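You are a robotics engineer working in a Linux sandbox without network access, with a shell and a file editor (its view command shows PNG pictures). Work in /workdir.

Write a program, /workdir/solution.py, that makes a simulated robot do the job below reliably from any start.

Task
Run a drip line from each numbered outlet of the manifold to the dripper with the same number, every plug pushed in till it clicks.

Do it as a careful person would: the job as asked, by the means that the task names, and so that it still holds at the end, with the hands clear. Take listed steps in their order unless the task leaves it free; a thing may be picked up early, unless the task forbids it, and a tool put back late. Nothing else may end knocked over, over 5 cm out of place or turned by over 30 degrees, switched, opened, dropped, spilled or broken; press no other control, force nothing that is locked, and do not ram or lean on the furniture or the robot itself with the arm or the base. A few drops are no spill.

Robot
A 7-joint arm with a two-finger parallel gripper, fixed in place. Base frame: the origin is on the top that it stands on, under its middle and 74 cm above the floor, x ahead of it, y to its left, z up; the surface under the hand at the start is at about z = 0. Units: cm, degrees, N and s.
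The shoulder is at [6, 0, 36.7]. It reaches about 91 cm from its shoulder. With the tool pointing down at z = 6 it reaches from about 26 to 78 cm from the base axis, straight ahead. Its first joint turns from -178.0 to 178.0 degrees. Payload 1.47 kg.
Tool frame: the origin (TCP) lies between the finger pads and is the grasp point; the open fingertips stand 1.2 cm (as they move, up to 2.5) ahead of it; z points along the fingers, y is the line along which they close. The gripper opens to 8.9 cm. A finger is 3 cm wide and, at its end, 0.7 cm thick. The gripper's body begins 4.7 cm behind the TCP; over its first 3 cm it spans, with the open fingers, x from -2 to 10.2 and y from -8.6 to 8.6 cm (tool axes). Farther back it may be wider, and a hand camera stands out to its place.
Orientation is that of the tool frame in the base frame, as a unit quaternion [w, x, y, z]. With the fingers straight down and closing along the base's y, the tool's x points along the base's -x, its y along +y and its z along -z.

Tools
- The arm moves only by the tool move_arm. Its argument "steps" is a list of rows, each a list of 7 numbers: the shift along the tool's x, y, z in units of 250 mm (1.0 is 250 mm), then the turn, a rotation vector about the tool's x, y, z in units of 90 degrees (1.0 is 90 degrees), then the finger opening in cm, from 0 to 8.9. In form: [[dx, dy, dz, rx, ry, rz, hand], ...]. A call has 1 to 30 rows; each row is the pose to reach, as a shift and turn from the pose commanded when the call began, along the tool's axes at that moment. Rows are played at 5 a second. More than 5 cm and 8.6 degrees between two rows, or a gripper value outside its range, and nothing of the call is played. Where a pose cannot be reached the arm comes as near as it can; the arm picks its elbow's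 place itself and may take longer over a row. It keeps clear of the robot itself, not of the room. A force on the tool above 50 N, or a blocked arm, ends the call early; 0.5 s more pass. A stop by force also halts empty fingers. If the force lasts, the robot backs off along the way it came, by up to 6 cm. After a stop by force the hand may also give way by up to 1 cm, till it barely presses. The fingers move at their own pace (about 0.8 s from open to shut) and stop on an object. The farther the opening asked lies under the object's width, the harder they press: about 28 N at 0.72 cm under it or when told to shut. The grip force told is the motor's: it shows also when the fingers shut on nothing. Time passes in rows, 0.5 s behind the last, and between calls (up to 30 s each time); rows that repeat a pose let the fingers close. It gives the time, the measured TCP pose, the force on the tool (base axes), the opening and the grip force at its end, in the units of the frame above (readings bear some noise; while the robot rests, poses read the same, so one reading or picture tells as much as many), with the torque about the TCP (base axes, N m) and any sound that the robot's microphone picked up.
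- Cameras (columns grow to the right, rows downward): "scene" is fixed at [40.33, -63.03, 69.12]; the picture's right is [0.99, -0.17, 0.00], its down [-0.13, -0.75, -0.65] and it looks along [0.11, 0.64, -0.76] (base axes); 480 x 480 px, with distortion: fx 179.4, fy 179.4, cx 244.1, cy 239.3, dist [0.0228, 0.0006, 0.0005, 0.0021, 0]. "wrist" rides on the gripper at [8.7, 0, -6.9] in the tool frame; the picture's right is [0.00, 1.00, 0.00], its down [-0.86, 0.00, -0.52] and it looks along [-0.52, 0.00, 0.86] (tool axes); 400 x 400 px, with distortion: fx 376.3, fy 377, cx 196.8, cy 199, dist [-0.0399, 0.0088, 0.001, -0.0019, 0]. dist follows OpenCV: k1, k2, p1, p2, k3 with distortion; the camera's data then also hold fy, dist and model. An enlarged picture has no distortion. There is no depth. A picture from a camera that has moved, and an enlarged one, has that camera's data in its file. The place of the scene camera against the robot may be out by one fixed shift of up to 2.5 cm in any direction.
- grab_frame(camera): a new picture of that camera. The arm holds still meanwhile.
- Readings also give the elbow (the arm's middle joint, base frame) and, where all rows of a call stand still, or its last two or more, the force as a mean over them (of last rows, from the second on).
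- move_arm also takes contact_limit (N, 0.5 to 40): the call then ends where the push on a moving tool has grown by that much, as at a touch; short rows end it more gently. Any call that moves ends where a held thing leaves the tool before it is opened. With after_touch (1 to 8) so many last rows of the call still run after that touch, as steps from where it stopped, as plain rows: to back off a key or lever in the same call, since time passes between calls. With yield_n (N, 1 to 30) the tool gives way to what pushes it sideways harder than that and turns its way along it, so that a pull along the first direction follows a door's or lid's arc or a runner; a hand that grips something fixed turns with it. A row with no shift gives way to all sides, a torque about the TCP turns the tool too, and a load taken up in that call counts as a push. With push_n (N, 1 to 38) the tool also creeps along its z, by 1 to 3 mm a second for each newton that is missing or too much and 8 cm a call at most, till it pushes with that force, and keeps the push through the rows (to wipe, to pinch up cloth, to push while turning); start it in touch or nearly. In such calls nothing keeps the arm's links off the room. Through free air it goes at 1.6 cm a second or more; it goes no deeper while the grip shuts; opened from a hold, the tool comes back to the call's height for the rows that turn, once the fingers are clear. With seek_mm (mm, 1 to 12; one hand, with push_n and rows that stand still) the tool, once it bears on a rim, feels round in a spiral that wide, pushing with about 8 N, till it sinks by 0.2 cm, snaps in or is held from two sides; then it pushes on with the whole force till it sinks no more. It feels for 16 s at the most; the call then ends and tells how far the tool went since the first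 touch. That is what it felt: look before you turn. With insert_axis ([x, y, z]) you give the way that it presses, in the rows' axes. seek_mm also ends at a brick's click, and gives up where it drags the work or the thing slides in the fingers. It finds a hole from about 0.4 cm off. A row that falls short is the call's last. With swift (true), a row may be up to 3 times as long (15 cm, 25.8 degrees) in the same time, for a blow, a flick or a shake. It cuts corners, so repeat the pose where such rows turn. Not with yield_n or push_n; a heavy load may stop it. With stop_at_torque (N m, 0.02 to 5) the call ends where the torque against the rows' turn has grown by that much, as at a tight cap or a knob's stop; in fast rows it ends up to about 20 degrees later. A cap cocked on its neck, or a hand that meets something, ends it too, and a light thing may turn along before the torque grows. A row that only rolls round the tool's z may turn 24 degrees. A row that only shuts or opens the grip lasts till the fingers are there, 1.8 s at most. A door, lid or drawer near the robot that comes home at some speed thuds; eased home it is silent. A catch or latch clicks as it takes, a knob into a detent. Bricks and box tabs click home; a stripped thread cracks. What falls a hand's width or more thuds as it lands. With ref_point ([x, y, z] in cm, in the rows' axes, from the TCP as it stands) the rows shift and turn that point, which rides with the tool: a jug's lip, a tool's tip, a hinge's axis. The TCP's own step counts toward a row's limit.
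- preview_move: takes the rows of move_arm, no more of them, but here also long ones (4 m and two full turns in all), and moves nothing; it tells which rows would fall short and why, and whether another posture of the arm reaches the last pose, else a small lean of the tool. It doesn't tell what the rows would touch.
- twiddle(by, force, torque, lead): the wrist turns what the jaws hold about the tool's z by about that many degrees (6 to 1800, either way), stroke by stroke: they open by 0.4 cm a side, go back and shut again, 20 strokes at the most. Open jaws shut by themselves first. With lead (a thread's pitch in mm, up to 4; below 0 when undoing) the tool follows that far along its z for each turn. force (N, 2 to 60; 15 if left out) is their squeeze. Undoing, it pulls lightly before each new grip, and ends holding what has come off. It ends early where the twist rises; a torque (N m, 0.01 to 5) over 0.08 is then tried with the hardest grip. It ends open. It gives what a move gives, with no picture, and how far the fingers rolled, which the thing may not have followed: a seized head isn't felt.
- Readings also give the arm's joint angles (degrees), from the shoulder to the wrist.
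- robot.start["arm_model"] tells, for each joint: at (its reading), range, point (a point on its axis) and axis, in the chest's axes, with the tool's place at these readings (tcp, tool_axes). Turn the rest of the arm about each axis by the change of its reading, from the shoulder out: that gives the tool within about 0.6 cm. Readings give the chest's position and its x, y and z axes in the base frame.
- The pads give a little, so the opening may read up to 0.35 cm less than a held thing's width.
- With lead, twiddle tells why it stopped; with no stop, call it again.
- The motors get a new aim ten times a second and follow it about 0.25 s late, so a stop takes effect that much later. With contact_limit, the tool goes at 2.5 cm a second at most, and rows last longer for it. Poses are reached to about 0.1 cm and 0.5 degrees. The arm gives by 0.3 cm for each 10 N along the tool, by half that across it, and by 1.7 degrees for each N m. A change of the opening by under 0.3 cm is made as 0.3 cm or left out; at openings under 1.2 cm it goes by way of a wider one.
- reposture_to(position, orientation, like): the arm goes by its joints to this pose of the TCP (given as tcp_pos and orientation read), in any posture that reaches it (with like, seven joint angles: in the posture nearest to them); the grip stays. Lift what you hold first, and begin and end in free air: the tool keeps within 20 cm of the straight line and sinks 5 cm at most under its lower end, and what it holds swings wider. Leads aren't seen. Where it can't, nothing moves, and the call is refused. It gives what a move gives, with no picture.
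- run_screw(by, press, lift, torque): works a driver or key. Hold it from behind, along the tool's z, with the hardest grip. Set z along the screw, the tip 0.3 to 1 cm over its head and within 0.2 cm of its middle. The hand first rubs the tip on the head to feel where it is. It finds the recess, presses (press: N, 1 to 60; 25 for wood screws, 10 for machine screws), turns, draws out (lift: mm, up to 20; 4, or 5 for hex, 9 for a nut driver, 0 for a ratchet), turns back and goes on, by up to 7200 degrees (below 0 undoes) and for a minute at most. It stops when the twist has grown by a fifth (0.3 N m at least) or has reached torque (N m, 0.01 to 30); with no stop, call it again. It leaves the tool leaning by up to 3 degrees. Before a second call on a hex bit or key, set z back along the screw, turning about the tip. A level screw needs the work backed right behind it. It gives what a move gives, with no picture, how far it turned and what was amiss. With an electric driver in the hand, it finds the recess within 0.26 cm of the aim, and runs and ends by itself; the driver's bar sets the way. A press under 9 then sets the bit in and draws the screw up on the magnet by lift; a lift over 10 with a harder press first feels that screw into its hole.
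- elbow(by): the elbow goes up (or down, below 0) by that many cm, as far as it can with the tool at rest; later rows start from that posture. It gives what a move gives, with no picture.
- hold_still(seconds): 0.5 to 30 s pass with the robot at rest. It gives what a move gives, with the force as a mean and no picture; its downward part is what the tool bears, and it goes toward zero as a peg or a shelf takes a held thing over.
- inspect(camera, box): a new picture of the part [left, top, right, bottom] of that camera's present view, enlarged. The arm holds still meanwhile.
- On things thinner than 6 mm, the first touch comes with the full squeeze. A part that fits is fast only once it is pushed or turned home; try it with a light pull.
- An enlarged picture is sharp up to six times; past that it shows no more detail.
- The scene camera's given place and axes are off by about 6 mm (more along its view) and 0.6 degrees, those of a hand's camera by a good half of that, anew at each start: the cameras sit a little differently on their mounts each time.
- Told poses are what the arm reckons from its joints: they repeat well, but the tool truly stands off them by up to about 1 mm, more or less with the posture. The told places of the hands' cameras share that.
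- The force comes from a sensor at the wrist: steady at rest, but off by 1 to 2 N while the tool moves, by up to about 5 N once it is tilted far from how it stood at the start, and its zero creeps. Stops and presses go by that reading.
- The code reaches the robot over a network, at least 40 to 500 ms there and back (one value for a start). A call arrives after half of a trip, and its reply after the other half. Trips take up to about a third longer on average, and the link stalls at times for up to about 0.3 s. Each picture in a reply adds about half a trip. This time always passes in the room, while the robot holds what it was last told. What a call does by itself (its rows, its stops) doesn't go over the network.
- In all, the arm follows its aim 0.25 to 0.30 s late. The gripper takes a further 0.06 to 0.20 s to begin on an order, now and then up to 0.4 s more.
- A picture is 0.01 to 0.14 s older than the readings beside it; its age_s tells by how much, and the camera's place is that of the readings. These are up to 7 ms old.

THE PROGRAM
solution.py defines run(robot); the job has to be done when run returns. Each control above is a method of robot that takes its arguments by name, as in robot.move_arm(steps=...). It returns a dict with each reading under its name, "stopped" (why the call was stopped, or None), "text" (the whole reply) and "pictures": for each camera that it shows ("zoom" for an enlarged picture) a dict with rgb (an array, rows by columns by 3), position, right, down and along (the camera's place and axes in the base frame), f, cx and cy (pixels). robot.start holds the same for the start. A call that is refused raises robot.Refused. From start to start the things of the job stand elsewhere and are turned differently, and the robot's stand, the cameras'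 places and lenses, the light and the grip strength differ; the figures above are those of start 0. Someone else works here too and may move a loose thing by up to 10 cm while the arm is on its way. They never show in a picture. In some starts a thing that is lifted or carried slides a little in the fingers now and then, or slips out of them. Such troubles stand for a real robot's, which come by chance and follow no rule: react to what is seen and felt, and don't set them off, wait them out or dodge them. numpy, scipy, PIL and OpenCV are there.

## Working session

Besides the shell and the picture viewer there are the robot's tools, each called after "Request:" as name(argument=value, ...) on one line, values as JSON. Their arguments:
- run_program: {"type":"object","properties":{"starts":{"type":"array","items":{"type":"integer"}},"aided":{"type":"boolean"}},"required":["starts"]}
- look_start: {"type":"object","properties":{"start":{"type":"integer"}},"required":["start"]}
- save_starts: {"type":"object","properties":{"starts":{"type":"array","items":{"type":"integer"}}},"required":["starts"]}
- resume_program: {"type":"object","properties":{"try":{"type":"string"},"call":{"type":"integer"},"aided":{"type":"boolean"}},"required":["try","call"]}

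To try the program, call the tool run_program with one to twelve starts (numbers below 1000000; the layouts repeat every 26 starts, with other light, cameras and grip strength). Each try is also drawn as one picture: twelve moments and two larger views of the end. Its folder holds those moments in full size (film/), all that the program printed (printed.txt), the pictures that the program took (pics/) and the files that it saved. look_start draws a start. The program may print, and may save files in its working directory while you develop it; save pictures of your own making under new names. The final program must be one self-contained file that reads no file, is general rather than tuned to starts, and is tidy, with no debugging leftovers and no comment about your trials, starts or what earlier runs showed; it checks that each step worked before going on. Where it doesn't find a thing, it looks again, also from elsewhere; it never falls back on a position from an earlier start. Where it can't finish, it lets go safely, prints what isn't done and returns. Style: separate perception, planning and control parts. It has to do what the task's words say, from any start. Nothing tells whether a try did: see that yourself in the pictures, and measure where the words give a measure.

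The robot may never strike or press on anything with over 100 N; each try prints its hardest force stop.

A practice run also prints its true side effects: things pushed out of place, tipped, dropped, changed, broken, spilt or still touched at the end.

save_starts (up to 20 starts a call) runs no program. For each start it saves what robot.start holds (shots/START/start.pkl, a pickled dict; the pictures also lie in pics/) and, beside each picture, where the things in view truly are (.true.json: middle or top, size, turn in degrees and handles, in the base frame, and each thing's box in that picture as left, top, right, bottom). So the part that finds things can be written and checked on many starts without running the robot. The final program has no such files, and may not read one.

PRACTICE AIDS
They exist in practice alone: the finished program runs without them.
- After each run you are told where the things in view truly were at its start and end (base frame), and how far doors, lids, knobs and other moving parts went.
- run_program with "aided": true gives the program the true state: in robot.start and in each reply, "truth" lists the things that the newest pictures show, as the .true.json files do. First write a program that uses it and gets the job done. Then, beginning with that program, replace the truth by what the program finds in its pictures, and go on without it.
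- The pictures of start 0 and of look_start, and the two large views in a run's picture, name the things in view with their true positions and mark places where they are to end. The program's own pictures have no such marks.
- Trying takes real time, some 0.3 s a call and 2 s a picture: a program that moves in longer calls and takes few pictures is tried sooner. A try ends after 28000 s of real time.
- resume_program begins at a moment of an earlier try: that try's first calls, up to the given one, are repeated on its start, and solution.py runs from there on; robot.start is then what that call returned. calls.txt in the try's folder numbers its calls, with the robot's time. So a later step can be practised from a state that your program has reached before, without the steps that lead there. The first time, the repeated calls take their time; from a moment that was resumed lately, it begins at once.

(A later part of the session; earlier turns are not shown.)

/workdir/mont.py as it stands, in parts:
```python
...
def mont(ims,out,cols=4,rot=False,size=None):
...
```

```bash
cd /workdir; sed -n 1020,1450p solution.py
```

```text
        along = (back - FINGER_WIDTH / 2 - 0.1, back + FINGER_WIDTH / 2 + 0.15)
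        across = (0.8, gap / 2 + FINGER_THICKNESS + 0.15)
        if area_under(table, green, plug.middle, plug.yaw, along, across) >= 0.1:
            continue
        blocked = area_under(table, table.tube, plug.middle, plug.yaw, along, across)
        if best is None or blocked < 0.05 < best.blocked:
            best = Grasp(*pose[:2], gap, blocked, pose[2])
    return best


def tube_pose(place, yaw, height):
    """Fingertips at this height astride a tube, the hand leaning as far as reach needs; or None."""
    outward = unit(np.r_[place[:2] - SHOULDER[:2], 0.0])
    for lean in range(0, 25, 4):
        axes = tool_axes(yaw, -lean * (outward @ heading(yaw)), 0.3 * lean * (outward @ heading(yaw + 90)))
        tips = np.r_[place[:2], height + 1.5 * abs(axes[2, 0]) + 0.8 * abs(axes[2, 1])]
        tcp = tips - FINGER_REACH * axes[:, 2]
        if reach_left(tcp, axes) > 1.5:
            return tcp, axes
    return None


def tube_blocked(table, layer, place, yaw):
    return area_under(table, layer, place, yaw, (-1.65, 1.7), (0.6, 1.75))


def tube_grasp(table, place, yaw, sockets):
    """The best way to pinch the tube that runs about there, or None."""
    layer, options = np.maximum(table.green, table.tube), []
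    for along, aside, turn in product((0.0, -0.8, 0.8), np.arange(-0.9, 0.91, 0.15), range(-24, 25, 6)):
        middle = place + along * heading(yaw)[:2] + aside * heading(yaw + 90)[:2]
        on_tube = area_under(table, table.tube, middle, yaw + turn, (-1.5, 1.5), (0.05, 0.3)) / 1.8
        blocked = tube_blocked(table, layer, middle, yaw + turn)
        if on_tube > 0.7 and blocked < 0.3:
            options.append((3 * blocked - on_tube + 0.1 * abs(aside) + 0.02 * abs(along), blocked, middle, yaw + turn))
    for _, blocked, middle, direction in sorted(options, key=lambda option: option[0]):
        pose = tube_pose(middle, direction, 0.06)
        if pose and hand_fits(*pose, 1.6, sockets):
            return Grasp(*pose, 1.6, blocked)
    return None


@dataclass
class Pinch:
    """A place on a tube, this far behind the middle of its plug; yaw leads away from the plug."""
    place: np.ndarray
    yaw: float
    behind: float
    cost: float

    @property
    def backward(self):
        """Whether the hand has to stand the other way round."""
        return abs(self.yaw) > 110

    @property
    def hand_yaw(self):
        return wrap(self.yaw + 180 * self.backward)


def best_pinch(scene, plug, sockets, attempts):
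    """Where to pinch the tube behind a plug, or None."""
    table, path, pinches = scene.table, scene.path(plug), []
    layer = np.maximum(table.green, table.tube)
    for index in range(3, min(24, len(path) - 2)):
        pinch = Pinch(path[index], yaw_of(path[index + 2] - path[index - 2]), PLUG_LENGTH / 2 + index * TRACE_STEP, 0.0)
        pose = tube_pose(pinch.place, pinch.hand_yaw, 0.06)
        if pose and hand_fits(*pose, 1.6, sockets):
            blocked = tube_blocked(table, layer, pinch.place, pinch.yaw)
            pinch.cost = 30 * blocked + 0.5 * index + 5 * pinch.backward + 12 * attempts.near(pinch.place)
            pinches.append(pinch)
    return min(pinches, key=lambda pinch: pinch.cost, default=None)


# ======================================================================================
# Planning: what to do next
# ======================================================================================

ARC_DEPTH = 19.0        # a finished line lies within this distance of the sockets' faces
LANDINGS = ((20.0, 9.0), (14.0, 18.0), (24.0, 5.0))     # out and aside, to lower a line from to its socket


class Row:
    """The pairs of sockets in the order of work: from the far end of their row toward the robot.

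    Each line is begun at the socket on the far side, so that its free end trails over bare table.
    """

    def __init__(self, pairs):
        holes = np.array([socket.hole for pair in pairs for socket in pair])
        self.face = float(np.median(holes[:, 0]))
        self.low, self.high = holes[:, 1].min(), holes[:, 1].max()
        self.way = 1 if self.low + self.high < 0 else -1
        self.pairs = sorted((sorted(pair, key=self.along) for pair in pairs), key=lambda pair: self.along(pair[1]))

    def along(self, socket):
        return self.way * socket.hole[1]

    def partner(self, socket):
        return next(b if a is socket else a for a, b in self.pairs if socket in (a, b))

    def pending(self):
        return [(a, b) for a, b in self.pairs if not (a.filled or b.filled)]

    def begun(self):
        """Sockets that hold a plug while their partners are empty."""
        return [socket for pair in self.pairs for socket in pair if socket.filled and not self.partner(socket).filled]

    def unproven(self):
        """Filled pairs that aren't yet known to be joined by one line."""
        return [(a, b) for a, b in self.pairs if a.filled and b.filled and not (a.proven or b.proven)]

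    def margin(self, points):
        """How far level points lie inside the strip of table in front of the sockets."""
        x, y = points[..., 0] - self.face, points[..., 1]
        return np.min([x, STRIP_DEPTH - x, y - self.low + STRIP_BEYOND, self.high + STRIP_BEYOND - y], axis=0)

    def buries(self, pair, points):
        """Whether the line between this pair, or one before it, will lie over any of these points."""
        near = points[points[:, 0] < self.face + ARC_DEPTH]
        return bool(np.any(self.way * near[:, 1] < self.along(pair[1]) + 3.5))


class Attempts:
    """What was tried since the last plug went in, so that other ways get their turn."""

    def __init__(self):
        self.places, self.moves = [], 0

    def add(self, place):
        self.places.append(np.array(place[:2]))

    def near(self, place):
        return sum(np.linalg.norm(place[:2] - other) < 1.5 for other in self.places)


def joined(scene, a, b):
    """Whether the scene shows one line between these two sockets."""
    return scene.plug_in(b) is not None and scene.mate(scene.plug_in(a)) is scene.plug_in(b)


def misrouted(scene, row):
    """Unproven pairs where a line is clearly seen to lead elsewhere."""
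    return [pair for pair in row.unproven()
            if all(scene.plug_in(socket) for socket in pair) and not joined(scene, *pair)
            and any(scene.certainty(scene.plug_in(socket)) > 2 for socket in pair)]


@dataclass
class Move:
    """Take a line by this plug, or by a pinch behind it, to a socket or else to a free place."""
    plug: Plug
    cost: float
    socket: Socket = None
    pinch: Pinch = None

    @property
    def place(self):
        return self.pinch.place if self.pinch else self.plug.middle


def plug_cost(scene, plug, sockets, attempts):
    """How hard it is to take a plug where it lies."""
    grasp = plug_grasp(scene.table, plug, sockets)
    if grasp is None:
        return np.inf
    return 12 * min(grasp.blocked, 1.0) + attempts.near(plug.middle) * (25 if grasp.blocked > 0.1 else 13)


def opening_moves(scene, row, sockets, attempts):
    """Moves toward beginning the next line, the best one first.

    Loose lines that the new one would bury are put aside, but for the one that is used.
    """
    pair, lines, moves = row.pending()[0], scene.loose_lines, []
    in_way = [ends for ends in lines
              if any(row.buries(pair, np.vstack([plug.along(-PLUG_LENGTH / 2), scene.path(plug)])) for plug in ends)]
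    for ends in lines:
        buried = any(other is not ends for other in in_way)
        aside = (15 if ends in in_way else 35) + 5 * attempts.moves
        for plug in ends:
            order = 0.02 * row.way * plug.middle[1]
            taking = plug_cost(scene, plug, sockets, attempts) + order
            doubt = 20 * (len(ends) < 2) + 70 * (scene.bend(plug) != row.way)
            moves += [Move(plug, taking + 37 * buried + doubt, pair[0]), Move(plug, taking + aside)]
            pinch = best_pinch(scene, plug, sockets, attempts)
            if pinch:
                moves.append(Move(plug, 4 + pinch.cost + aside + order, pinch=pinch))
    return sorted((move for move in moves if np.isfinite(move.cost)), key=lambda move: move.cost)


def trailing_pose(socket, side, opening):
    """Middle and yaw of the free plug of a line from this socket, with its legs this far apart."""
    yaw = yaw_of(socket.normal) - side * opening
    return (socket.out(20.0) + 3 * side * LEFT - 19 * heading(yaw))[:2], yaw


def free_end(scene, row, socket):
    """The loose plug on the line that sticks in this socket, or None."""
    mate = scene.mate(scene.plug_in(socket))
    if mate:
        return mate if mate.socket is None else None
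    likely, _ = trailing_pose(socket, np.sign(row.partner(socket).hole[1] - socket.hole[1]), 50)
    near = [plug for plug in scene.strays if np.linalg.norm(plug.middle - likely) < 20]
    return min(near, key=lambda plug: np.linalg.norm(plug.middle - likely), default=None)


def closing_moves(scene, row, socket, sockets, attempts):
    """Moves toward finishing the line that sticks in this socket, the best one first."""
    plug = free_end(scene, row, socket)
    if plug is None:
        return []
    moves = [Move(plug, plug_cost(scene, plug, sockets, attempts), row.partner(socket))]
    pinch = best_pinch(scene, plug, sockets, attempts)
    if pinch and not pinch.backward:
        moves.append(Move(plug, 13 + pinch.cost + 8 * attempts.moves, pinch=pinch))
    return sorted((move for move in moves if move.cost < 45), key=lambda move: move.cost)


# ======================================================================================
# Planning: where to put things down
# ======================================================================================

@dataclass
class Parking:
    """The hand hangs a line over start, comes down slantwise and lets go at place."""
    start: np.ndarray
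    place: np.ndarray
    hand_yaw: float


def plan_parking(scene, row, move):
    """How to lay a loose line down so that it is in nobody's way, with its plugs a little apart.

    A line that hangs by a plug would land wide open, and one that hangs by its tube with the plugs
    together; the slant makes up for either.
    """
    table, side, pinch = scene.table, scene.bend(move.plug), move.pinch
    hand_yaw = 100 * np.sign(pinch.hand_yaw) if pinch and pinch.backward else 0.0
    yaw = wrap(hand_yaw + 180) if hand_yaw else 0.0
    legs = np.array([heading(yaw)[:2], heading(yaw + 90)[:2]])
    behind = pinch.behind if pinch else 1.0
    slant = np.array([0, 15 * (side or -row.way)] if pinch else [-7, -4 * side]) @ legs
    width = np.arange(-10.0 if side <= 0 else -4.0, 10.1 if side >= 0 else 4.1)
    shape = np.array(list(product(np.arange(-4.0, 21.1) - behind, width))) @ legs
    layer = clutter(table, move.plug, scene.path(move.plug))
    if scene.mate(move.plug):
        erase_plug(table, layer, scene.mate(move.plug), 1.0)
    layer = cv2.blur(np.maximum(layer * (layer > 0.5), 1 - table.open), (9, 9))

    def cost(place):
        points = place + shape
        buried = sum((30 if index == 0 else 2) * row.buries(pair, points) for index, pair in enumerate(row.pending()))
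        off_table = 0.3 * np.sum(row.margin(points) < 1) + 5 * max(0.0, 4 - row.margin(place + slant))
        stretched = max(0.0, 4 - reach_left(np.r_[place, 3.0], tool_axes(0)))
        return (1.5 * table.at(layer, points).sum() + buried + off_table + 10 * stretched
                + 0.2 * abs(place[0] - behind - row.face - 11) + 0.02 * np.linalg.norm(place - move.plug.middle))

    grid = product(row.face + behind + np.arange(7, 26, 2), np.arange(row.low - 24, row.high + 25))
    place = min((np.array(place) for place in grid if row.way * place[1] >= row.along(row.pairs[0][0])), key=cost)
    return Parking(place + slant, place, hand_yaw)


def trailing_place(scene, row, socket, move, sockets):
    """Place and yaw for a pinch that lay the free end of this socket's line in the open; or None."""
    table, side = scene.table, np.sign(row.partner(socket).hole[1] - socket.hole[1])
    layer, options = clutter(table, move.plug, scene.path(move.plug)[:32]), []
    for opening in range(25, 76, 5):
        middle, yaw = trailing_pose(socket, side, opening)
        place = middle + move.pinch.behind * heading(yaw)[:2]
        pose = tube_pose(place, yaw, 0.5)
        if pose and hand_fits(*pose, RELEASE_GAP, sockets) and plug_pose(middle, yaw, 1.0):
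            crowded = area_under(table, layer, middle, yaw, (-2.6, 3.2), (0.05, 2.9))
            landing = area_under(table, layer, place, yaw, (-1.8, 1.8), (0.05, 2.0))
            same = max(0.0, 3 - np.linalg.norm(middle - move.plug.middle))
            options.append((5 * crowded + 3 * landing + 2 * same + 0.05 * abs(opening - 60), place, yaw))
    return min(options, key=lambda option: option[0])[1:] if options else None


def resting_place(table, row, tcp, yaw):
    """A free place near the hand to lay a plug down."""
    layer = np.maximum(table.green, table.tube)
    places = [np.array([x, y]) for x in row.face + np.arange(11, 21, 1.5) for y in tcp[1] + np.arange(-9, 9.1, 1.5)]

    def cost(place):
        crowded = area_under(table, layer, place, yaw, (-3.6, 2.2), (0.05, 3.0))
        stretched = max(0.0, 3 - reach_left(np.r_[place, CARRY_HEIGHT], tool_axes(yaw)))
        return 3 * crowded + 10 * stretched + 0.3 * np.linalg.norm(place - tcp[:2])

    return min(places, key=cost)

# ======================================================================================
# Control: the arm and its camera
# ======================================================================================

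class Setback(Exception):
    """A step didn't work out. The hand is cleared and the table is looked at afresh."""


class Arm:
    """Moves in the base frame, and the latest readings."""

    def __init__(self, robot):
        self.robot, self.gap = robot, WIDE_OPEN
        self.popped = False     # a plug was heard to come loose
        self.read(robot.start)

    def read(self, reply):
        w, x, y, z = reply["orientation"]
        self.tcp, self.axes = np.array(reply["tcp_pos"], float), Rotation.from_quat([x, y, z, w]).as_matrix()
        self.force = np.array(reply.get("mean force") or reply["contact_force"], float)
        self.opening, self.joints = reply["finger_gap"], reply["joint angles"]
        self.heard, self.stopped = str(reply.get("heard") or ""), reply["stopped"]
        self.popped |= "pop" in self.heard

    def follow(self, poses, gap=None, stride=4.5, rest=0, limit=None):
        """Go through (tcp, axes) poses, reckoned from the measured one. False if stopped on the way."""
        self.gap = self.gap if gap is None else gap
        way = [(self.tcp, self.axes)]
        for tcp, axes in poses:
            start, turned = way[-1]
            turn = turn_vector(axes @ turned.T)
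            count = max(1, int(np.ceil(max(np.linalg.norm(tcp - start) / stride, np.linalg.norm(turn) / 8))))
            shares = np.arange(1, count + 1) / count
            way += [(start + share * (tcp - start), turn_matrix(share * turn) @ turned) for share in shares]
        way += [way[-1]] * rest
        options = {} if limit is None else {"contact_limit": limit}
        for first in range(0, len(way) - 1, 30):
            start, turned = way[first]
            rows = [[*((tcp - start) @ turned / 25), *(turn_vector(turned.T @ axes) / 90), self.gap]
                    for tcp, axes in way[first + 1:first + 31]]
            self.read(self.robot.move_arm(steps=np.array(rows).tolist(), **options))
            if self.stopped:
                return False
        return True

    def shift(self, move, turn=(0.0, 0.0, 0.0), **options):
        return self.follow([(self.tcp + move, turn_matrix(turn) @ self.axes)], **options)

    def settle(self, tcp, axes, limit=None):
        """Correct what is left of the way to a pose. False if it isn't reached."""
        for _ in range(3):
            if np.linalg.norm(tcp - self.tcp) < 0.11 and np.linalg.norm(turn_vector(axes @ self.axes.T)) < 0.6:
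                break
            if not self.follow([(tcp, axes)], rest=1, limit=limit):
                return False
        return np.linalg.norm(tcp - self.tcp) < 0.3

    def set_gap(self, gap):
        self.shift(np.zeros(3), gap=gap)

    def fly(self, tcp, axes, gap=None):
        """Go straight through free air."""
        if not self.follow([(tcp, axes)], gap, rest=1):
            raise Setback("the arm was stopped in free air")

    def swing(self, tcp, axes):
        """Go by the joints to a pose in free air, into the plain posture: elbow up, arm in one plane."""
        bearing = yaw_of(tcp - SHOULDER)
        try:
            self.read(self.robot.reposture_to(
                position=tcp.tolist(), orientation=np.roll(Rotation.from_matrix(axes).as_quat(), 1).tolist(),
                like=[bearing, 10, 0, 120, 0, 40, bearing - yaw_of(axes[:, 0])]))
        except self.robot.Refused:
            self.fly(tcp, axes)

    def travel(self, tcp, axes, gap=WIDE_OPEN):
        """Take the empty hand over everything to a pose."""
        if self.tcp[2] < FREE_HEIGHT - 1 or self.gap != gap:
            self.fly(np.r_[self.tcp[:2], max(self.tcp[2], FREE_HEIGHT)], self.axes, gap)
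        self.swing(np.r_[tcp[:2], max(tcp[2], FREE_HEIGHT)], axes)
        if np.linalg.norm(tcp - self.tcp) > 0.2:
            self.fly(tcp, axes)


class Camera:
    """The hand camera."""

    def __init__(self, robot, arm):
        self.robot, self.arm, self.mount = robot, arm, np.zeros(3)

    def picture(self):
        return self.robot.grab_frame(camera="wrist")["pictures"]["wrist"]

    def view(self):
        return View(self.picture(), self.mount)

    def zoom(self, points):
        """An enlarged view that just holds these points, as far as they are in sight."""
        axes = self.arm.axes @ CAMERA_AXES
        told = dict(self.robot.start["pictures"]["wrist"], position=self.arm.tcp + self.arm.axes @ CAMERA_PLACE,
                    right=axes[:, 0], down=axes[:, 1], along=axes[:, 2])
        pixels, size = View(told, self.mount).project(points), len(told["rgb"])
        side = int(np.clip(np.ptp(pixels, axis=0).max(), 70, size))
        left, top = np.clip((pixels.min(0) + pixels.max(0) - side) / 2, 0, size - side).astype(int).tolist()
        reply = self.robot.inspect(camera="wrist", box=[left, top, left + side, top + side])
        return View(reply["pictures"]["zoom"], self.mount)

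    def between_fingers(self):
        """The held plug and what is just ahead of it."""
        return self.zoom(self.arm.tcp + np.array([[2.8, 0, GRIP_DEPTH], [-8.5, 0, GRIP_DEPTH]]) @ self.arm.axes.T)


# ======================================================================================
# Control: handling plugs and tubes
# ======================================================================================

TOUCH_LIMIT = 8.0       # stops the hand on its way down
TUG_LIMIT = 7.0         # stops a carry when the line catches
PUSH_LIMIT = 34.0       # about where a plug slides in the fingers
SEAT_GAP = 2.1


class Hand:
    """Skills. Each checks its outcome and raises Setback where it fails."""

    def __init__(self, arm, camera, sockets):
        self.arm, self.camera, self.sockets = arm, camera, sockets

    def take(self, grasp, widths):
        """Come down on a grasp and close; widths is the range that the opening then has to lie in."""
        arm = self.arm
        above = grasp.tcp + [0, 0, CARRY_HEIGHT - 1.0 - grasp.tcp[2]]
        if not (arm.follow([(above + 2 * UP, grasp.axes), (above, grasp.axes)], grasp.gap, rest=1)
                and arm.settle(above, grasp.axes)):
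            raise Setback("the hand didn't get over its grip")
        arm.follow([(grasp.tcp, grasp.axes)], stride=0.5, rest=1, limit=TOUCH_LIMIT)
        short = arm.tcp[2] - grasp.tcp[2]
        if short > 0.62:
            raise Setback("the fingers met something on their way down")
        arm.set_gap(0.0)
```

```bash
cd /workdir; sed -n 1450,1890p solution.py
```

```text
        arm.set_gap(0.0)
        if not widths[0] < arm.opening < widths[1]:
            raise Setback(f"the fingers closed to {arm.opening} cm, which isn't what was to be taken")
        return short if short > 0.15 else 0.0

    def take_plug(self, grasp):
        return Hold(grasp.hold.middle + self.take(grasp, (1.05, 1.5)) * UP)

    def take_tube(self, grasp):
        self.take(grasp, (0.25, 0.8))

    @property
    def holding(self):
        return self.arm.gap == 0 and self.arm.opening > 0.2

    def carry(self, poses, stride=4.5, limit=TUG_LIMIT):
        opening = self.arm.opening
        if not self.arm.follow(poses, stride=stride, rest=1, limit=limit):
            raise Setback(f"the carry ended early ({self.arm.stopped})")
        if self.arm.opening < 0.75 * opening:
            raise Setback("the line slipped out of the fingers")

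    def hang(self, place, yaw):
        """Lift the held line clear of the table and take it over a place."""
        arm = self.arm
        poses = hang_path(arm.tcp, arm.axes, place, yaw, np.median([socket.hole[0] for socket in self.sockets]))
        self.carry(poses)
        if abs(arm.joints[2]) > 45:
            arm.swing(*poses[-1])
            self.carry(poses[-1:] * 5)

    def lay_out(self, taken, socket, side, landing):
        """Lower a loose line toward a socket from one side, so that its free end is left lying there."""
        tcp, axes = entry_pose(socket, taken, STAND_OFF)
        self.hang(tcp + landing[0] * socket.normal + landing[1] * side * LEFT, 0.0)
        low = np.r_[(tcp + 2.5 * socket.normal + 3 * side * LEFT)[:2], CARRY_HEIGHT + 3]
        self.carry([(low, axes)], stride=1.5, limit=None)

    def park(self, parking):
        """Lay the held loose line down."""
        self.hang(parking.start, parking.hand_yaw)
        self.carry([(np.r_[parking.place, CARRY_HEIGHT], tool_axes(parking.hand_yaw))], stride=1.5, limit=None)
        self.clear()

    def drag(self, place, yaw):
        """Take the pinched tube over the other lines to a place."""
        arm = self.arm
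        tcp, axes = tube_pose(place, yaw, 0.5)
        self.carry([(arm.tcp + 7 * UP, arm.axes), (tcp + 6.5 * UP, axes)])
        self.clear()

    def bring(self, taken, socket):
        """Carry the held plug over the other lines and lower it in front of a socket."""
        arm = self.arm
        tcp, axes = entry_pose(socket, taken, STAND_OFF)
        over = np.r_[tcp[:2], CARRY_HEIGHT]
        lifted = np.r_[arm.tcp[:2], CARRY_HEIGHT]
        backed = lifted + socket.normal * max(0.0, (over - lifted) @ socket.normal + 2)
        self.carry([(lifted, arm.axes), (backed, arm.axes),
                    (over + 2 * socket.normal, axes), (over, axes), (tcp, axes)])

    def enter(self, taken, socket):
        """Put the held plug's tip into the hole. Gives the force reading of the free hand."""
        arm = self.arm
        view = self.camera.between_fingers()
        hold, hole = measure_hold(view, taken), find_hole(view, socket)
        if hole is not None:
            socket.hole = hole
        for _ in range(4):
            if hold is None or not fit_to_enter(hold):
                raise Setback("the plug doesn't sit well in the fingers")
            tcp, axes = entry_pose(socket, hold, 0.35)
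            tcp, turn = tcp - view.tcp, turn_vector(axes @ view.tool.T)
            if view.from_tool(hold.tip) @ socket.normal < socket.out(0.3) @ socket.normal:
                arm.shift(0.8 * socket.normal, stride=0.4)
                tcp -= 0.8 * socket.normal
            arm.shift(tcp, turn, stride=0.4, rest=2)
            idle = arm.force
            for step in (0.45, 0.25, 0.25, 0.25, 0.25, 0.3, 0.3):
                arm.shift(-step * socket.normal, stride=0.25, rest=2)
                if (arm.force - idle) @ socket.normal > 2.5:
                    break
            view = self.camera.between_fingers()
            miss = tip_miss(view, hold, socket)
            if miss is not None and miss < 0.18:
                return idle
            hold = measure_hold(view, taken, touching=socket)
        raise Setback("the plug didn't find its hole")

    def drive(self, socket, idle, way):
        """Push (way -1) or pull (way 1) along the socket's axis, giving way to side loads.

        The arm bends under the load, so each step also turns the hand back to how it stood.
        Ends with the load taken off. True if a click was heard.
        """
        arm = self.arm
        start, axes = arm.tcp, arm.axes
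        moved, turned, clicked = np.zeros(3), np.zeros(3), False
        for _ in range(20):
            load = arm.force - idle
            aside = load - (load @ socket.normal) * socket.normal
            move, turn = 0.25 * way * socket.normal + 0.017 * aside, 0.8 * turn_vector(axes @ arm.axes.T)
            arm.shift(move, turn, stride=0.3, rest=2)
            moved, turned, gone = moved + move, turned + turn, arm.tcp - start
            clicked = "snap" in arm.heard or "click" in arm.heard
            depth = way * gone @ socket.normal
            strayed = np.linalg.norm(gone - way * depth * socket.normal) > 0.55
            overloaded = np.linalg.norm(arm.force - idle) > PUSH_LIMIT
            if (clicked and way < 0) or arm.stopped or strayed or overloaded or depth > 1.9:
                break
        if not arm.stopped:
            arm.shift(gone - moved, turn_vector(arm.axes @ axes.T) - turned, stride=0.5, rest=1)
        return clicked

    def push_home(self, socket, idle):
        """Push the entered plug until it clicks, let go and look how it sits."""
        socket.filled = True
        heard = self.drive(socket, idle, -1)
        self.arm.set_gap(SEAT_GAP)
        depth = seat_depth(self.camera.between_fingers(), socket)
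        socket.pushes += 1
        if depth is None:
            socket.clicked = heard
        else:
            socket.clicked = (heard or socket.pushes > 1) and depth < SEATED_DEPTH + (0.5 if heard else 0.3)
        self.rise()

    def grip_in_socket(self, socket):
        """Take hold of a plug that sticks in a socket. Gives the force reading of the free hand."""
        arm, axes = self.arm, socket_axes(socket)
        tcp = socket.out(SEATED_DEPTH + (1.0 if socket.clicked else 1.5)) - GRIP_DEPTH * axes[:, 2]
        above = tcp - 5 * axes[:, 2]
        arm.travel(above + 4 * UP, axes, SEAT_GAP + 0.3)
        if not (arm.follow([(above, axes)], rest=1) and arm.settle(above, axes)
                and arm.follow([(tcp, axes)], stride=0.5, rest=2, limit=TOUCH_LIMIT)):
            raise Setback("the hand didn't get round the plug in the socket")
        idle = arm.force
        arm.set_gap(0.0)
        if not 1.05 < arm.opening < 1.5:
            socket.pushes += 1
            raise Setback("the fingers didn't get the plug in the socket")
        return idle

    def unplug(self, socket):
        """Pull a plug out of its socket and keep it in the fingers."""
        arm, popped = self.arm, self.arm.popped
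        self.drive(socket, self.grip_in_socket(socket), 1)
        arm.popped = popped
        if arm.opening < 1.05 or (arm.tcp - socket.hole) @ socket.normal < SEATED_DEPTH + 2.3:
            socket.clicked = False
            raise Setback("the plug didn't come out")
        socket.empty()
        self.carry([(arm.tcp + 1.5 * socket.normal, arm.axes)])
        return Hold(np.array([-1.1, 0.0, GRIP_DEPTH]))

    def lay_down(self, place):
        """Take what is held to a place, as far as its line allows, and leave it there."""
        arm = self.arm
        away = arm.tcp + 1.5 * arm.axes[:, 0]
        arm.follow([(away, arm.axes), (np.r_[away[:2], max(away[2], CARRY_HEIGHT)], arm.axes),
                    (np.r_[place, CARRY_HEIGHT], arm.axes)], limit=TUG_LIMIT)
        self.clear()

    def rise(self):
        """Lift the open hand straight off the table, and give slack to any line that catches on it."""
        arm, idle = self.arm, self.arm.force
        for _ in range(6):
            off = arm.tcp - 3 * arm.axes[:, 2] + [0.2, 0, 0]
            poses = [(off, arm.axes), (np.r_[off[:2], FREE_HEIGHT], arm.axes)]
            if off[2] > FREE_HEIGHT or arm.follow(poses, limit=TUG_LIMIT):
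                return
            pull = (arm.force - idle) * [1, 1, 0]
            arm.shift(2.5 * pull / max(np.linalg.norm(pull), 0.5), limit=TUG_LIMIT)

    def clear(self):
        """Lower whatever is held, let go and lift the hand."""
        arm = self.arm
        if self.holding and arm.tcp[2] > 3.4:
            arm.follow([(np.r_[arm.tcp[:2], 3.1], arm.axes)], stride=0.5, limit=0.6 * TOUCH_LIMIT)
        if arm.gap == 0:
            arm.set_gap(RELEASE_GAP if hand_fits(arm.tcp, arm.axes, RELEASE_GAP, self.sockets) else SEAT_GAP)
        self.rise()

# ======================================================================================
# The job
# ======================================================================================

MOST_STEPS = 60


class Job:
    def __init__(self, robot):
        self.robot = robot
        self.arm = Arm(robot)
        self.camera = Camera(robot, self.arm)
        self.sockets, self.single = [], []
        self.hand = Hand(self.arm, self.camera, self.sockets)
        self.row = self.scene = None
        self.attempts = Attempts()
        self.restarts = 0       # of the line that is being run
        self.finished = False

    # ---- looking ---------------------------------------------------------------------

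    def scan_labels(self, depth, distance, elevation):
        """Pictures along the row of sockets, from the middle out to where the labels end."""
        pictures, seen = [], []
        self.arm.travel(*front_pose(np.array([depth, 6.0, 7.0]), 45, 55))
        for way in (1, -1):
            for y in np.arange(6.0, 80.0, 12.0) * way:
                self.arm.fly(*front_pose(np.array([depth, y, 7.0]), distance, elevation), WIDE_OPEN)
                pictures.append(self.camera.picture())
                seen += [label.place[1] for label in find_labels(View(pictures[-1], self.camera.mount))]
                if seen and way * y > max(way * place for place in seen) + 5 and abs(y) > 6:
                    break
        return pictures

    def calibrate(self, y):
        """Find where the camera truly sits by looking at the fingertips over the bare table."""
        views = []
        for x, aside in ((56, 0), (60, 4), (53, -5), (63, -2), (58, 8)):
            self.arm.fly(*camera_pose(np.array([x, y + aside, 45.0]), tool_axes(0, -CAMERA_TILT)), MARK_GAP)
            views.append(self.camera.view())
            error = mount_from_fingers(views) if len(views) > 2 else None
            if error is not None:
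                self.camera.mount = self.camera.mount + error
                return

    def find_sockets(self):
        """Read the labels and pair them up, looking again from elsewhere while a socket or a line is left over."""
        pictures = []
        for attempt, scan in enumerate(((32, 30, 43), (28, 36, 50), (40, 30, 48))):
            pictures += self.scan_labels(*scan)
            if attempt == 0:
                places = [label.place[1] for picture in pictures for label in find_labels(View(picture, 0))]
                self.calibrate(np.median(places) if places else 0.0)
            views = [View(picture, self.camera.mount) for picture in pictures]
            sockets = locate_sockets([label for view in views for label in find_labels(view)])
            pairs = pair_sockets(sockets)
            if pairs:
                self.row = Row(pairs)
                self.sockets[:] = [socket for pair in pairs for socket in pair]
                self.single = [socket for socket in sockets if socket not in self.sockets]
                if not self.single and len(self.overview((0, 0, 0)).lines) <= len(pairs):
                    return

    def overview(self, shift):
        """Look over the table in three pictures from one place."""
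        poses = overview_poses(self.sockets, np.array(shift))
        if self.arm.tcp[1] < poses[1][0][1]:
            poses.reverse()
        self.arm.travel(*poses[0])
        views = []
        for tcp, axes in poses:
            if views:
                self.arm.fly(tcp, axes)
            corners = CAMERA_PLACE + 40 * np.array([[-0.38, -0.36, 1], [0.38, 0.4, 1]]) @ CAMERA_AXES.T
            views.append(self.camera.view() if len(views) == 1 else self.camera.zoom(tcp + corners @ axes.T))
        return read_scene(views, self.sockets, self.row.pairs)

    def doubts(self, scene):
        """What speaks against acting on this scene, as a number; 0 if nothing does."""
        row = self.row
        unseen = sum(socket.filled and scene.plug_in(socket) is None for socket in self.sockets)
        unjoined = sum(not joined(scene, *pair) for pair in row.unproven())
        unsure = sum(max(0.0, 1 - scene.certainty(scene.plug_in(socket)) / 3) for socket in row.begun())
        idle = bool(row.pending() and not row.begun() and not scene.loose_lines)
        return 4 * unseen + 3 * unjoined + 2 * unsure + 20 * idle

    def look(self):
        """Keep the clearest scene out of as many overviews as it takes."""
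        scenes = []
        for shift in ((0, 0, 0), (5, 10, -2), (3, -10, 2)):
            scenes.append(self.overview(shift))
            if self.doubts(scenes[-1]) == 0:
                break
        self.scene = min(scenes, key=self.doubts)

    def look_closely(self, place, yaw):
        self.arm.travel(*spot_pose(place, yaw))
        corners = np.r_[place[:2], PLUG_RADIUS] + np.array([[x, y, 0] for x in (-4.5, 4.5) for y in (-4.5, 4.5)])
        return read_spot(self.camera.zoom(corners), place, self.sockets)

    def holds_plug(self, socket):
        table = self.look_closely(socket.out(3.0), 0.0)
        return find_seated_plug(table, table.green, socket) is not None

    def find_grasp(self, move):
        """From a close look, how to take hold for a move; or None."""
        if move.pinch:
            pinch = move.pinch
            return tube_grasp(self.look_closely(pinch.place, pinch.hand_yaw), pinch.place, pinch.hand_yaw, self.sockets)
        table = self.look_closely(move.plug.middle, move.plug.yaw)
        plug = find_again(table, move.plug)
        if plug is None:
            raise Setback("the plug isn't where it was")
        return plug_grasp(table, plug, self.sockets)

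    # ---- acting ----------------------------------------------------------------------

    def plug_in(self, taken, socket):
        """Take the held plug to a socket and push it home."""
        partner = self.row.partner(socket)
        if not partner.filled:
            self.hand.lay_out(taken, socket, self.row.way, LANDINGS[self.restarts % len(LANDINGS)])
        self.hand.bring(taken, socket)
        idle = self.hand.enter(taken, socket)
        self.attempts = Attempts()
        if partner.filled:
            socket.proven, self.restarts = self.scene.certainty(self.scene.plug_in(partner)) > 5, 0
        self.hand.push_home(socket, idle)

    def put_down(self):
        """Let go of whatever is held, at a free place nearby, and lift the hand."""
        if self.hand.holding and self.arm.tcp[2] > 4:
            self.hand.lay_down(resting_place(self.scene.table, self.row, self.arm.tcp, yaw_of(self.arm.axes[:, 0])))
        else:
            self.hand.clear()

    def take_out(self, socket):
        """Unplug a line and put it where it can be begun afresh."""
        plug = self.scene.plug_in(socket)
        mate = self.scene.mate(plug)
        self.hand.unplug(socket)
        self.attempts, self.restarts = Attempts(), self.restarts + 1
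        if plug is None or (mate and mate.socket):
            self.put_down()
        else:
            self.hand.park(plan_parking(self.scene, self.row, Move(plug, 0.0)))

    def finish_plug(self, socket):
        """See to a plug that hasn't clicked: push it again or, after some tries, enter it anew."""
        if not self.holds_plug(socket):
            socket.empty()
        elif socket.pushes % 4 == 3:
            self.hand.push_home(socket, self.hand.enter(self.hand.unplug(socket), socket))
        else:
            self.hand.push_home(socket, self.hand.grip_in_socket(socket))

    def perform(self, move, anchor):
        """Make a move with a line that is loose, or sticks in the anchor. False if it can't be taken so."""
        self.attempts.add(move.place)
        goal = trailing_place(self.scene, self.row, anchor, move, self.sockets) if anchor and move.pinch else ()
        grasp = None if goal is None else self.find_grasp(move)
        if grasp is None:
            self.attempts.add(move.place)
            return False
        if move.socket:
            self.plug_in(self.hand.take_plug(grasp), move.socket)
            return True
        self.attempts.moves += 1
        (self.hand.take_tube if move.pinch else self.hand.take_plug)(grasp)
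        if anchor:
            self.hand.drag(*goal)
        else:
            self.hand.park(plan_parking(self.scene, self.row, move))
        return True

    def advance(self):
        """Plug in one more end, or else make that possible."""
        anchor = next(iter(self.row.begun()), None)
        if anchor:
            moves = closing_moves(self.scene, self.row, anchor, self.sockets, self.attempts)
            if not moves:
                return self.take_out(anchor)
        else:
            moves = opening_moves(self.scene, self.row, self.sockets, self.attempts)
        if not (moves and self.perform(moves[0], anchor)):
            raise Setback("no line could be taken")

    def all_seated(self):
        """Whether the plugs that clicked are still in place. Marks those that aren't, or may not be."""
        gone = [socket for socket in self.sockets
                if socket.filled and self.scene.plug_in(socket) is None and not self.holds_plug(socket)]
        doubtful = [socket for socket in self.sockets if socket.filled and self.arm.popped and not gone]
        for socket in gone:
            socket.empty()
            self.row.partner(socket).proven = False
        for socket in doubtful:
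            socket.clicked, socket.pushes = False, 1
        self.arm.popped = False
        return not gone and not doubtful

    def step(self):
        """Do the next thing. True once a look shows that nothing is left."""
        self.put_down()
        for socket in self.sockets:
            if socket.filled and not socket.clicked:
                self.finish_plug(socket)
                return False
        self.look()
        if not self.all_seated():
            return False
        for a, b in self.row.unproven():
            b.proven = joined(self.scene, a, b) and self.scene.certainty(self.scene.plug_in(b)) > 6
        wrong = misrouted(self.scene, self.row)
        if wrong:
            self.take_out(wrong[0][1])
        elif all(socket.clicked for socket in self.sockets):
            return True
        else:
            self.advance()
        return False

    def attempt(self, action):
        """Do something. Gives its result, or None after a setback."""
        try:
            return action()
        except (Setback, self.robot.Refused, ValueError, cv2.error) as setback:
            print(f"Setback: {setback}.")
            return None

    def run(self):
        for _ in range(3):
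            if self.row is None:
                self.attempt(self.find_sockets)
        for _ in range(MOST_STEPS if self.row else 0):
            self.finished = bool(self.attempt(self.step))
            if self.finished:
                return
        self.attempt(self.put_down)

    def report(self):
        for a, b in self.row.pairs if self.row else []:
            print(f"The line with the {a.colour} number is", "done." if a.clicked and b.clicked else "NOT done.")
        if self.row is None:
            print("NOT done: no sockets with matching numbers were found.")
        for socket in self.single:
            print(f"NOT done: no partner was found for the socket with the {socket.colour} number.")
        if not self.finished:
            print("NOT done: no last look showed all lines in place.")


def run(robot):
    job = Job(robot)
    job.run()
    job.report()
```

```bash
cd /workdir; cat mont.py; for d in runs/023_start*; do ls $d/pics/*.png | tail -3 | tr '\n' ' '; echo; done; python3 - <<'E'
from PIL import Image
import glob
for d in sorted(glob.glob('runs/023_start*'))[:1]:
    for f in sorted(glob.glob(d+'/pics/*.png'))[-3:]:
        print(f, Image.open(f).size)
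E
```

```text
import sys,cv2,glob,numpy as np
def mont(ims,out,cols=4,rot=False,size=None):
    ims=[i[::-1,::-1] if rot else i for i in ims]
    if size: ims=[cv2.resize(i,(size,size),interpolation=cv2.INTER_CUBIC) for i in ims]
    h=max(i.shape[0] for i in ims); w=max(i.shape[1] for i in ims)
    rows=(len(ims)+cols-1)//cols
    g=np.zeros((rows*h,cols*w,3),np.uint8)
    for k,i in enumerate(ims):
        g[k//cols*h:k//cols*h+i.shape[0],k%cols*w:k%cols*w+i.shape[1]]=i
    cv2.imwrite(out,g[...,::-1])
if __name__=='__main__':
    import argparse
    p=argparse.ArgumentParser(); p.add_argument('files',nargs='+'); p.add_argument('-o',default='v/a.png'); p.add_argument('-c',type=int,default=4); p.add_argument('-r',action='store_true'); p.add_argument('-s',type=int)
    a=p.parse_args()
    ims=[]
    for f in a.files:
        i=np.ascontiguousarray(cv2.imread(f)[...,::-1])
        if a.r: i=np.ascontiguousarray(i[::-1,::-1])
        cv2.putText(i,f.split('/')[-1][:-4],(3,12),0,0.4,(255,0,255),1); ims.append(i)
    mont(ims,a.o,a.c,False,a.s)
runs/023_start1001/pics/407_zoom.png runs/023_start1001/pics/409_wrist.png runs/023_start1001/pics/411_zoom.png 
runs/023_start1002/pics/440_zoom.png runs/023_start1002/pics/443_wrist.png runs/023_start1002/pics/445_zoom.png 
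runs/023_start1003/pics/411_zoom.png runs/023_start1003/pics/414_wrist.png runs/023_start1003/pics/416_zoom.png 
runs/023_start1004/pics/435_zoom.png runs/023_start1004/pics/437_wrist.png runs/023_start1004/pics/439_zoom.png 
runs/023_start1005/pics/429_zoom.png runs/023_start1005/pics/431_wrist.png runs/023_start1005/pics/434_zoom.png 
runs/023_start1006/pics/400_zoom.png runs/023_start1006/pics/402_wrist.png runs/023_start1006/pics/405_zoom.png 
runs/023_start1007/pics/397_zoom.png runs/023_start1007/pics/399_wrist.png runs/023_start1007/pics/401_zoom.png 
runs/023_start1008/pics/406_zoom.png runs/023_start1008/pics/408_wrist.png runs/023_start1008/pics/410_zoom.png 
runs/023_start1009/pics/412_zoom.png runs/023_start1009/pics/414_wrist.png runs/023_start1009/pics/416_zoom.png 
runs/023_start1010/pics/422_zoom.png runs/023_start1010/pics/424_wrist.png runs/023_start1010/pics/426_zoom.png 
runs/023_start1011/pics/454_zoom.png runs/023_start1011/pics/456_wrist.png runs/023_start1011/pics/458_zoom.png 
runs/023_start1012/pics/409_zoom.png runs/023_start1012/pics/411_wrist.png runs/023_start1012/pics/413_zoom.png 
runs/023_start1001/pics/407_zoom.png (400, 400)
runs/023_start1001/pics/409_wrist.png (400, 400)
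runs/023_start1001/pics/411_zoom.png (400, 400)
```

```bash
cd /workdir; cat > endm.py <<'E'
import sys,glob,cv2,numpy as np
from mont import mont
out=sys.argv[1]; ims=[]
for d in sys.argv[2:]:
    for f in sorted(glob.glob(d+'/pics/*.png'))[-3:]:
        i=np.ascontiguousarray(cv2.imread(f)[130:400,:,::-1])
        i=cv2.resize(i,None,fx=1.3,fy=1.3,interpolation=cv2.INTER_CUBIC)
        cv2.putText(i,d[-4:],(3,14),0,0.5,(255,0,255),1); ims.append(i)
mont(ims,out,3)
E
python3 endm.py v/end_a.png runs/023_start100[1456]; python3 endm.py v/end_b.png runs/023_start100[2378]; python3 endm.py v/end_c.png runs/023_start1009 runs/023_start101[012]
```

```text
(no output)
```

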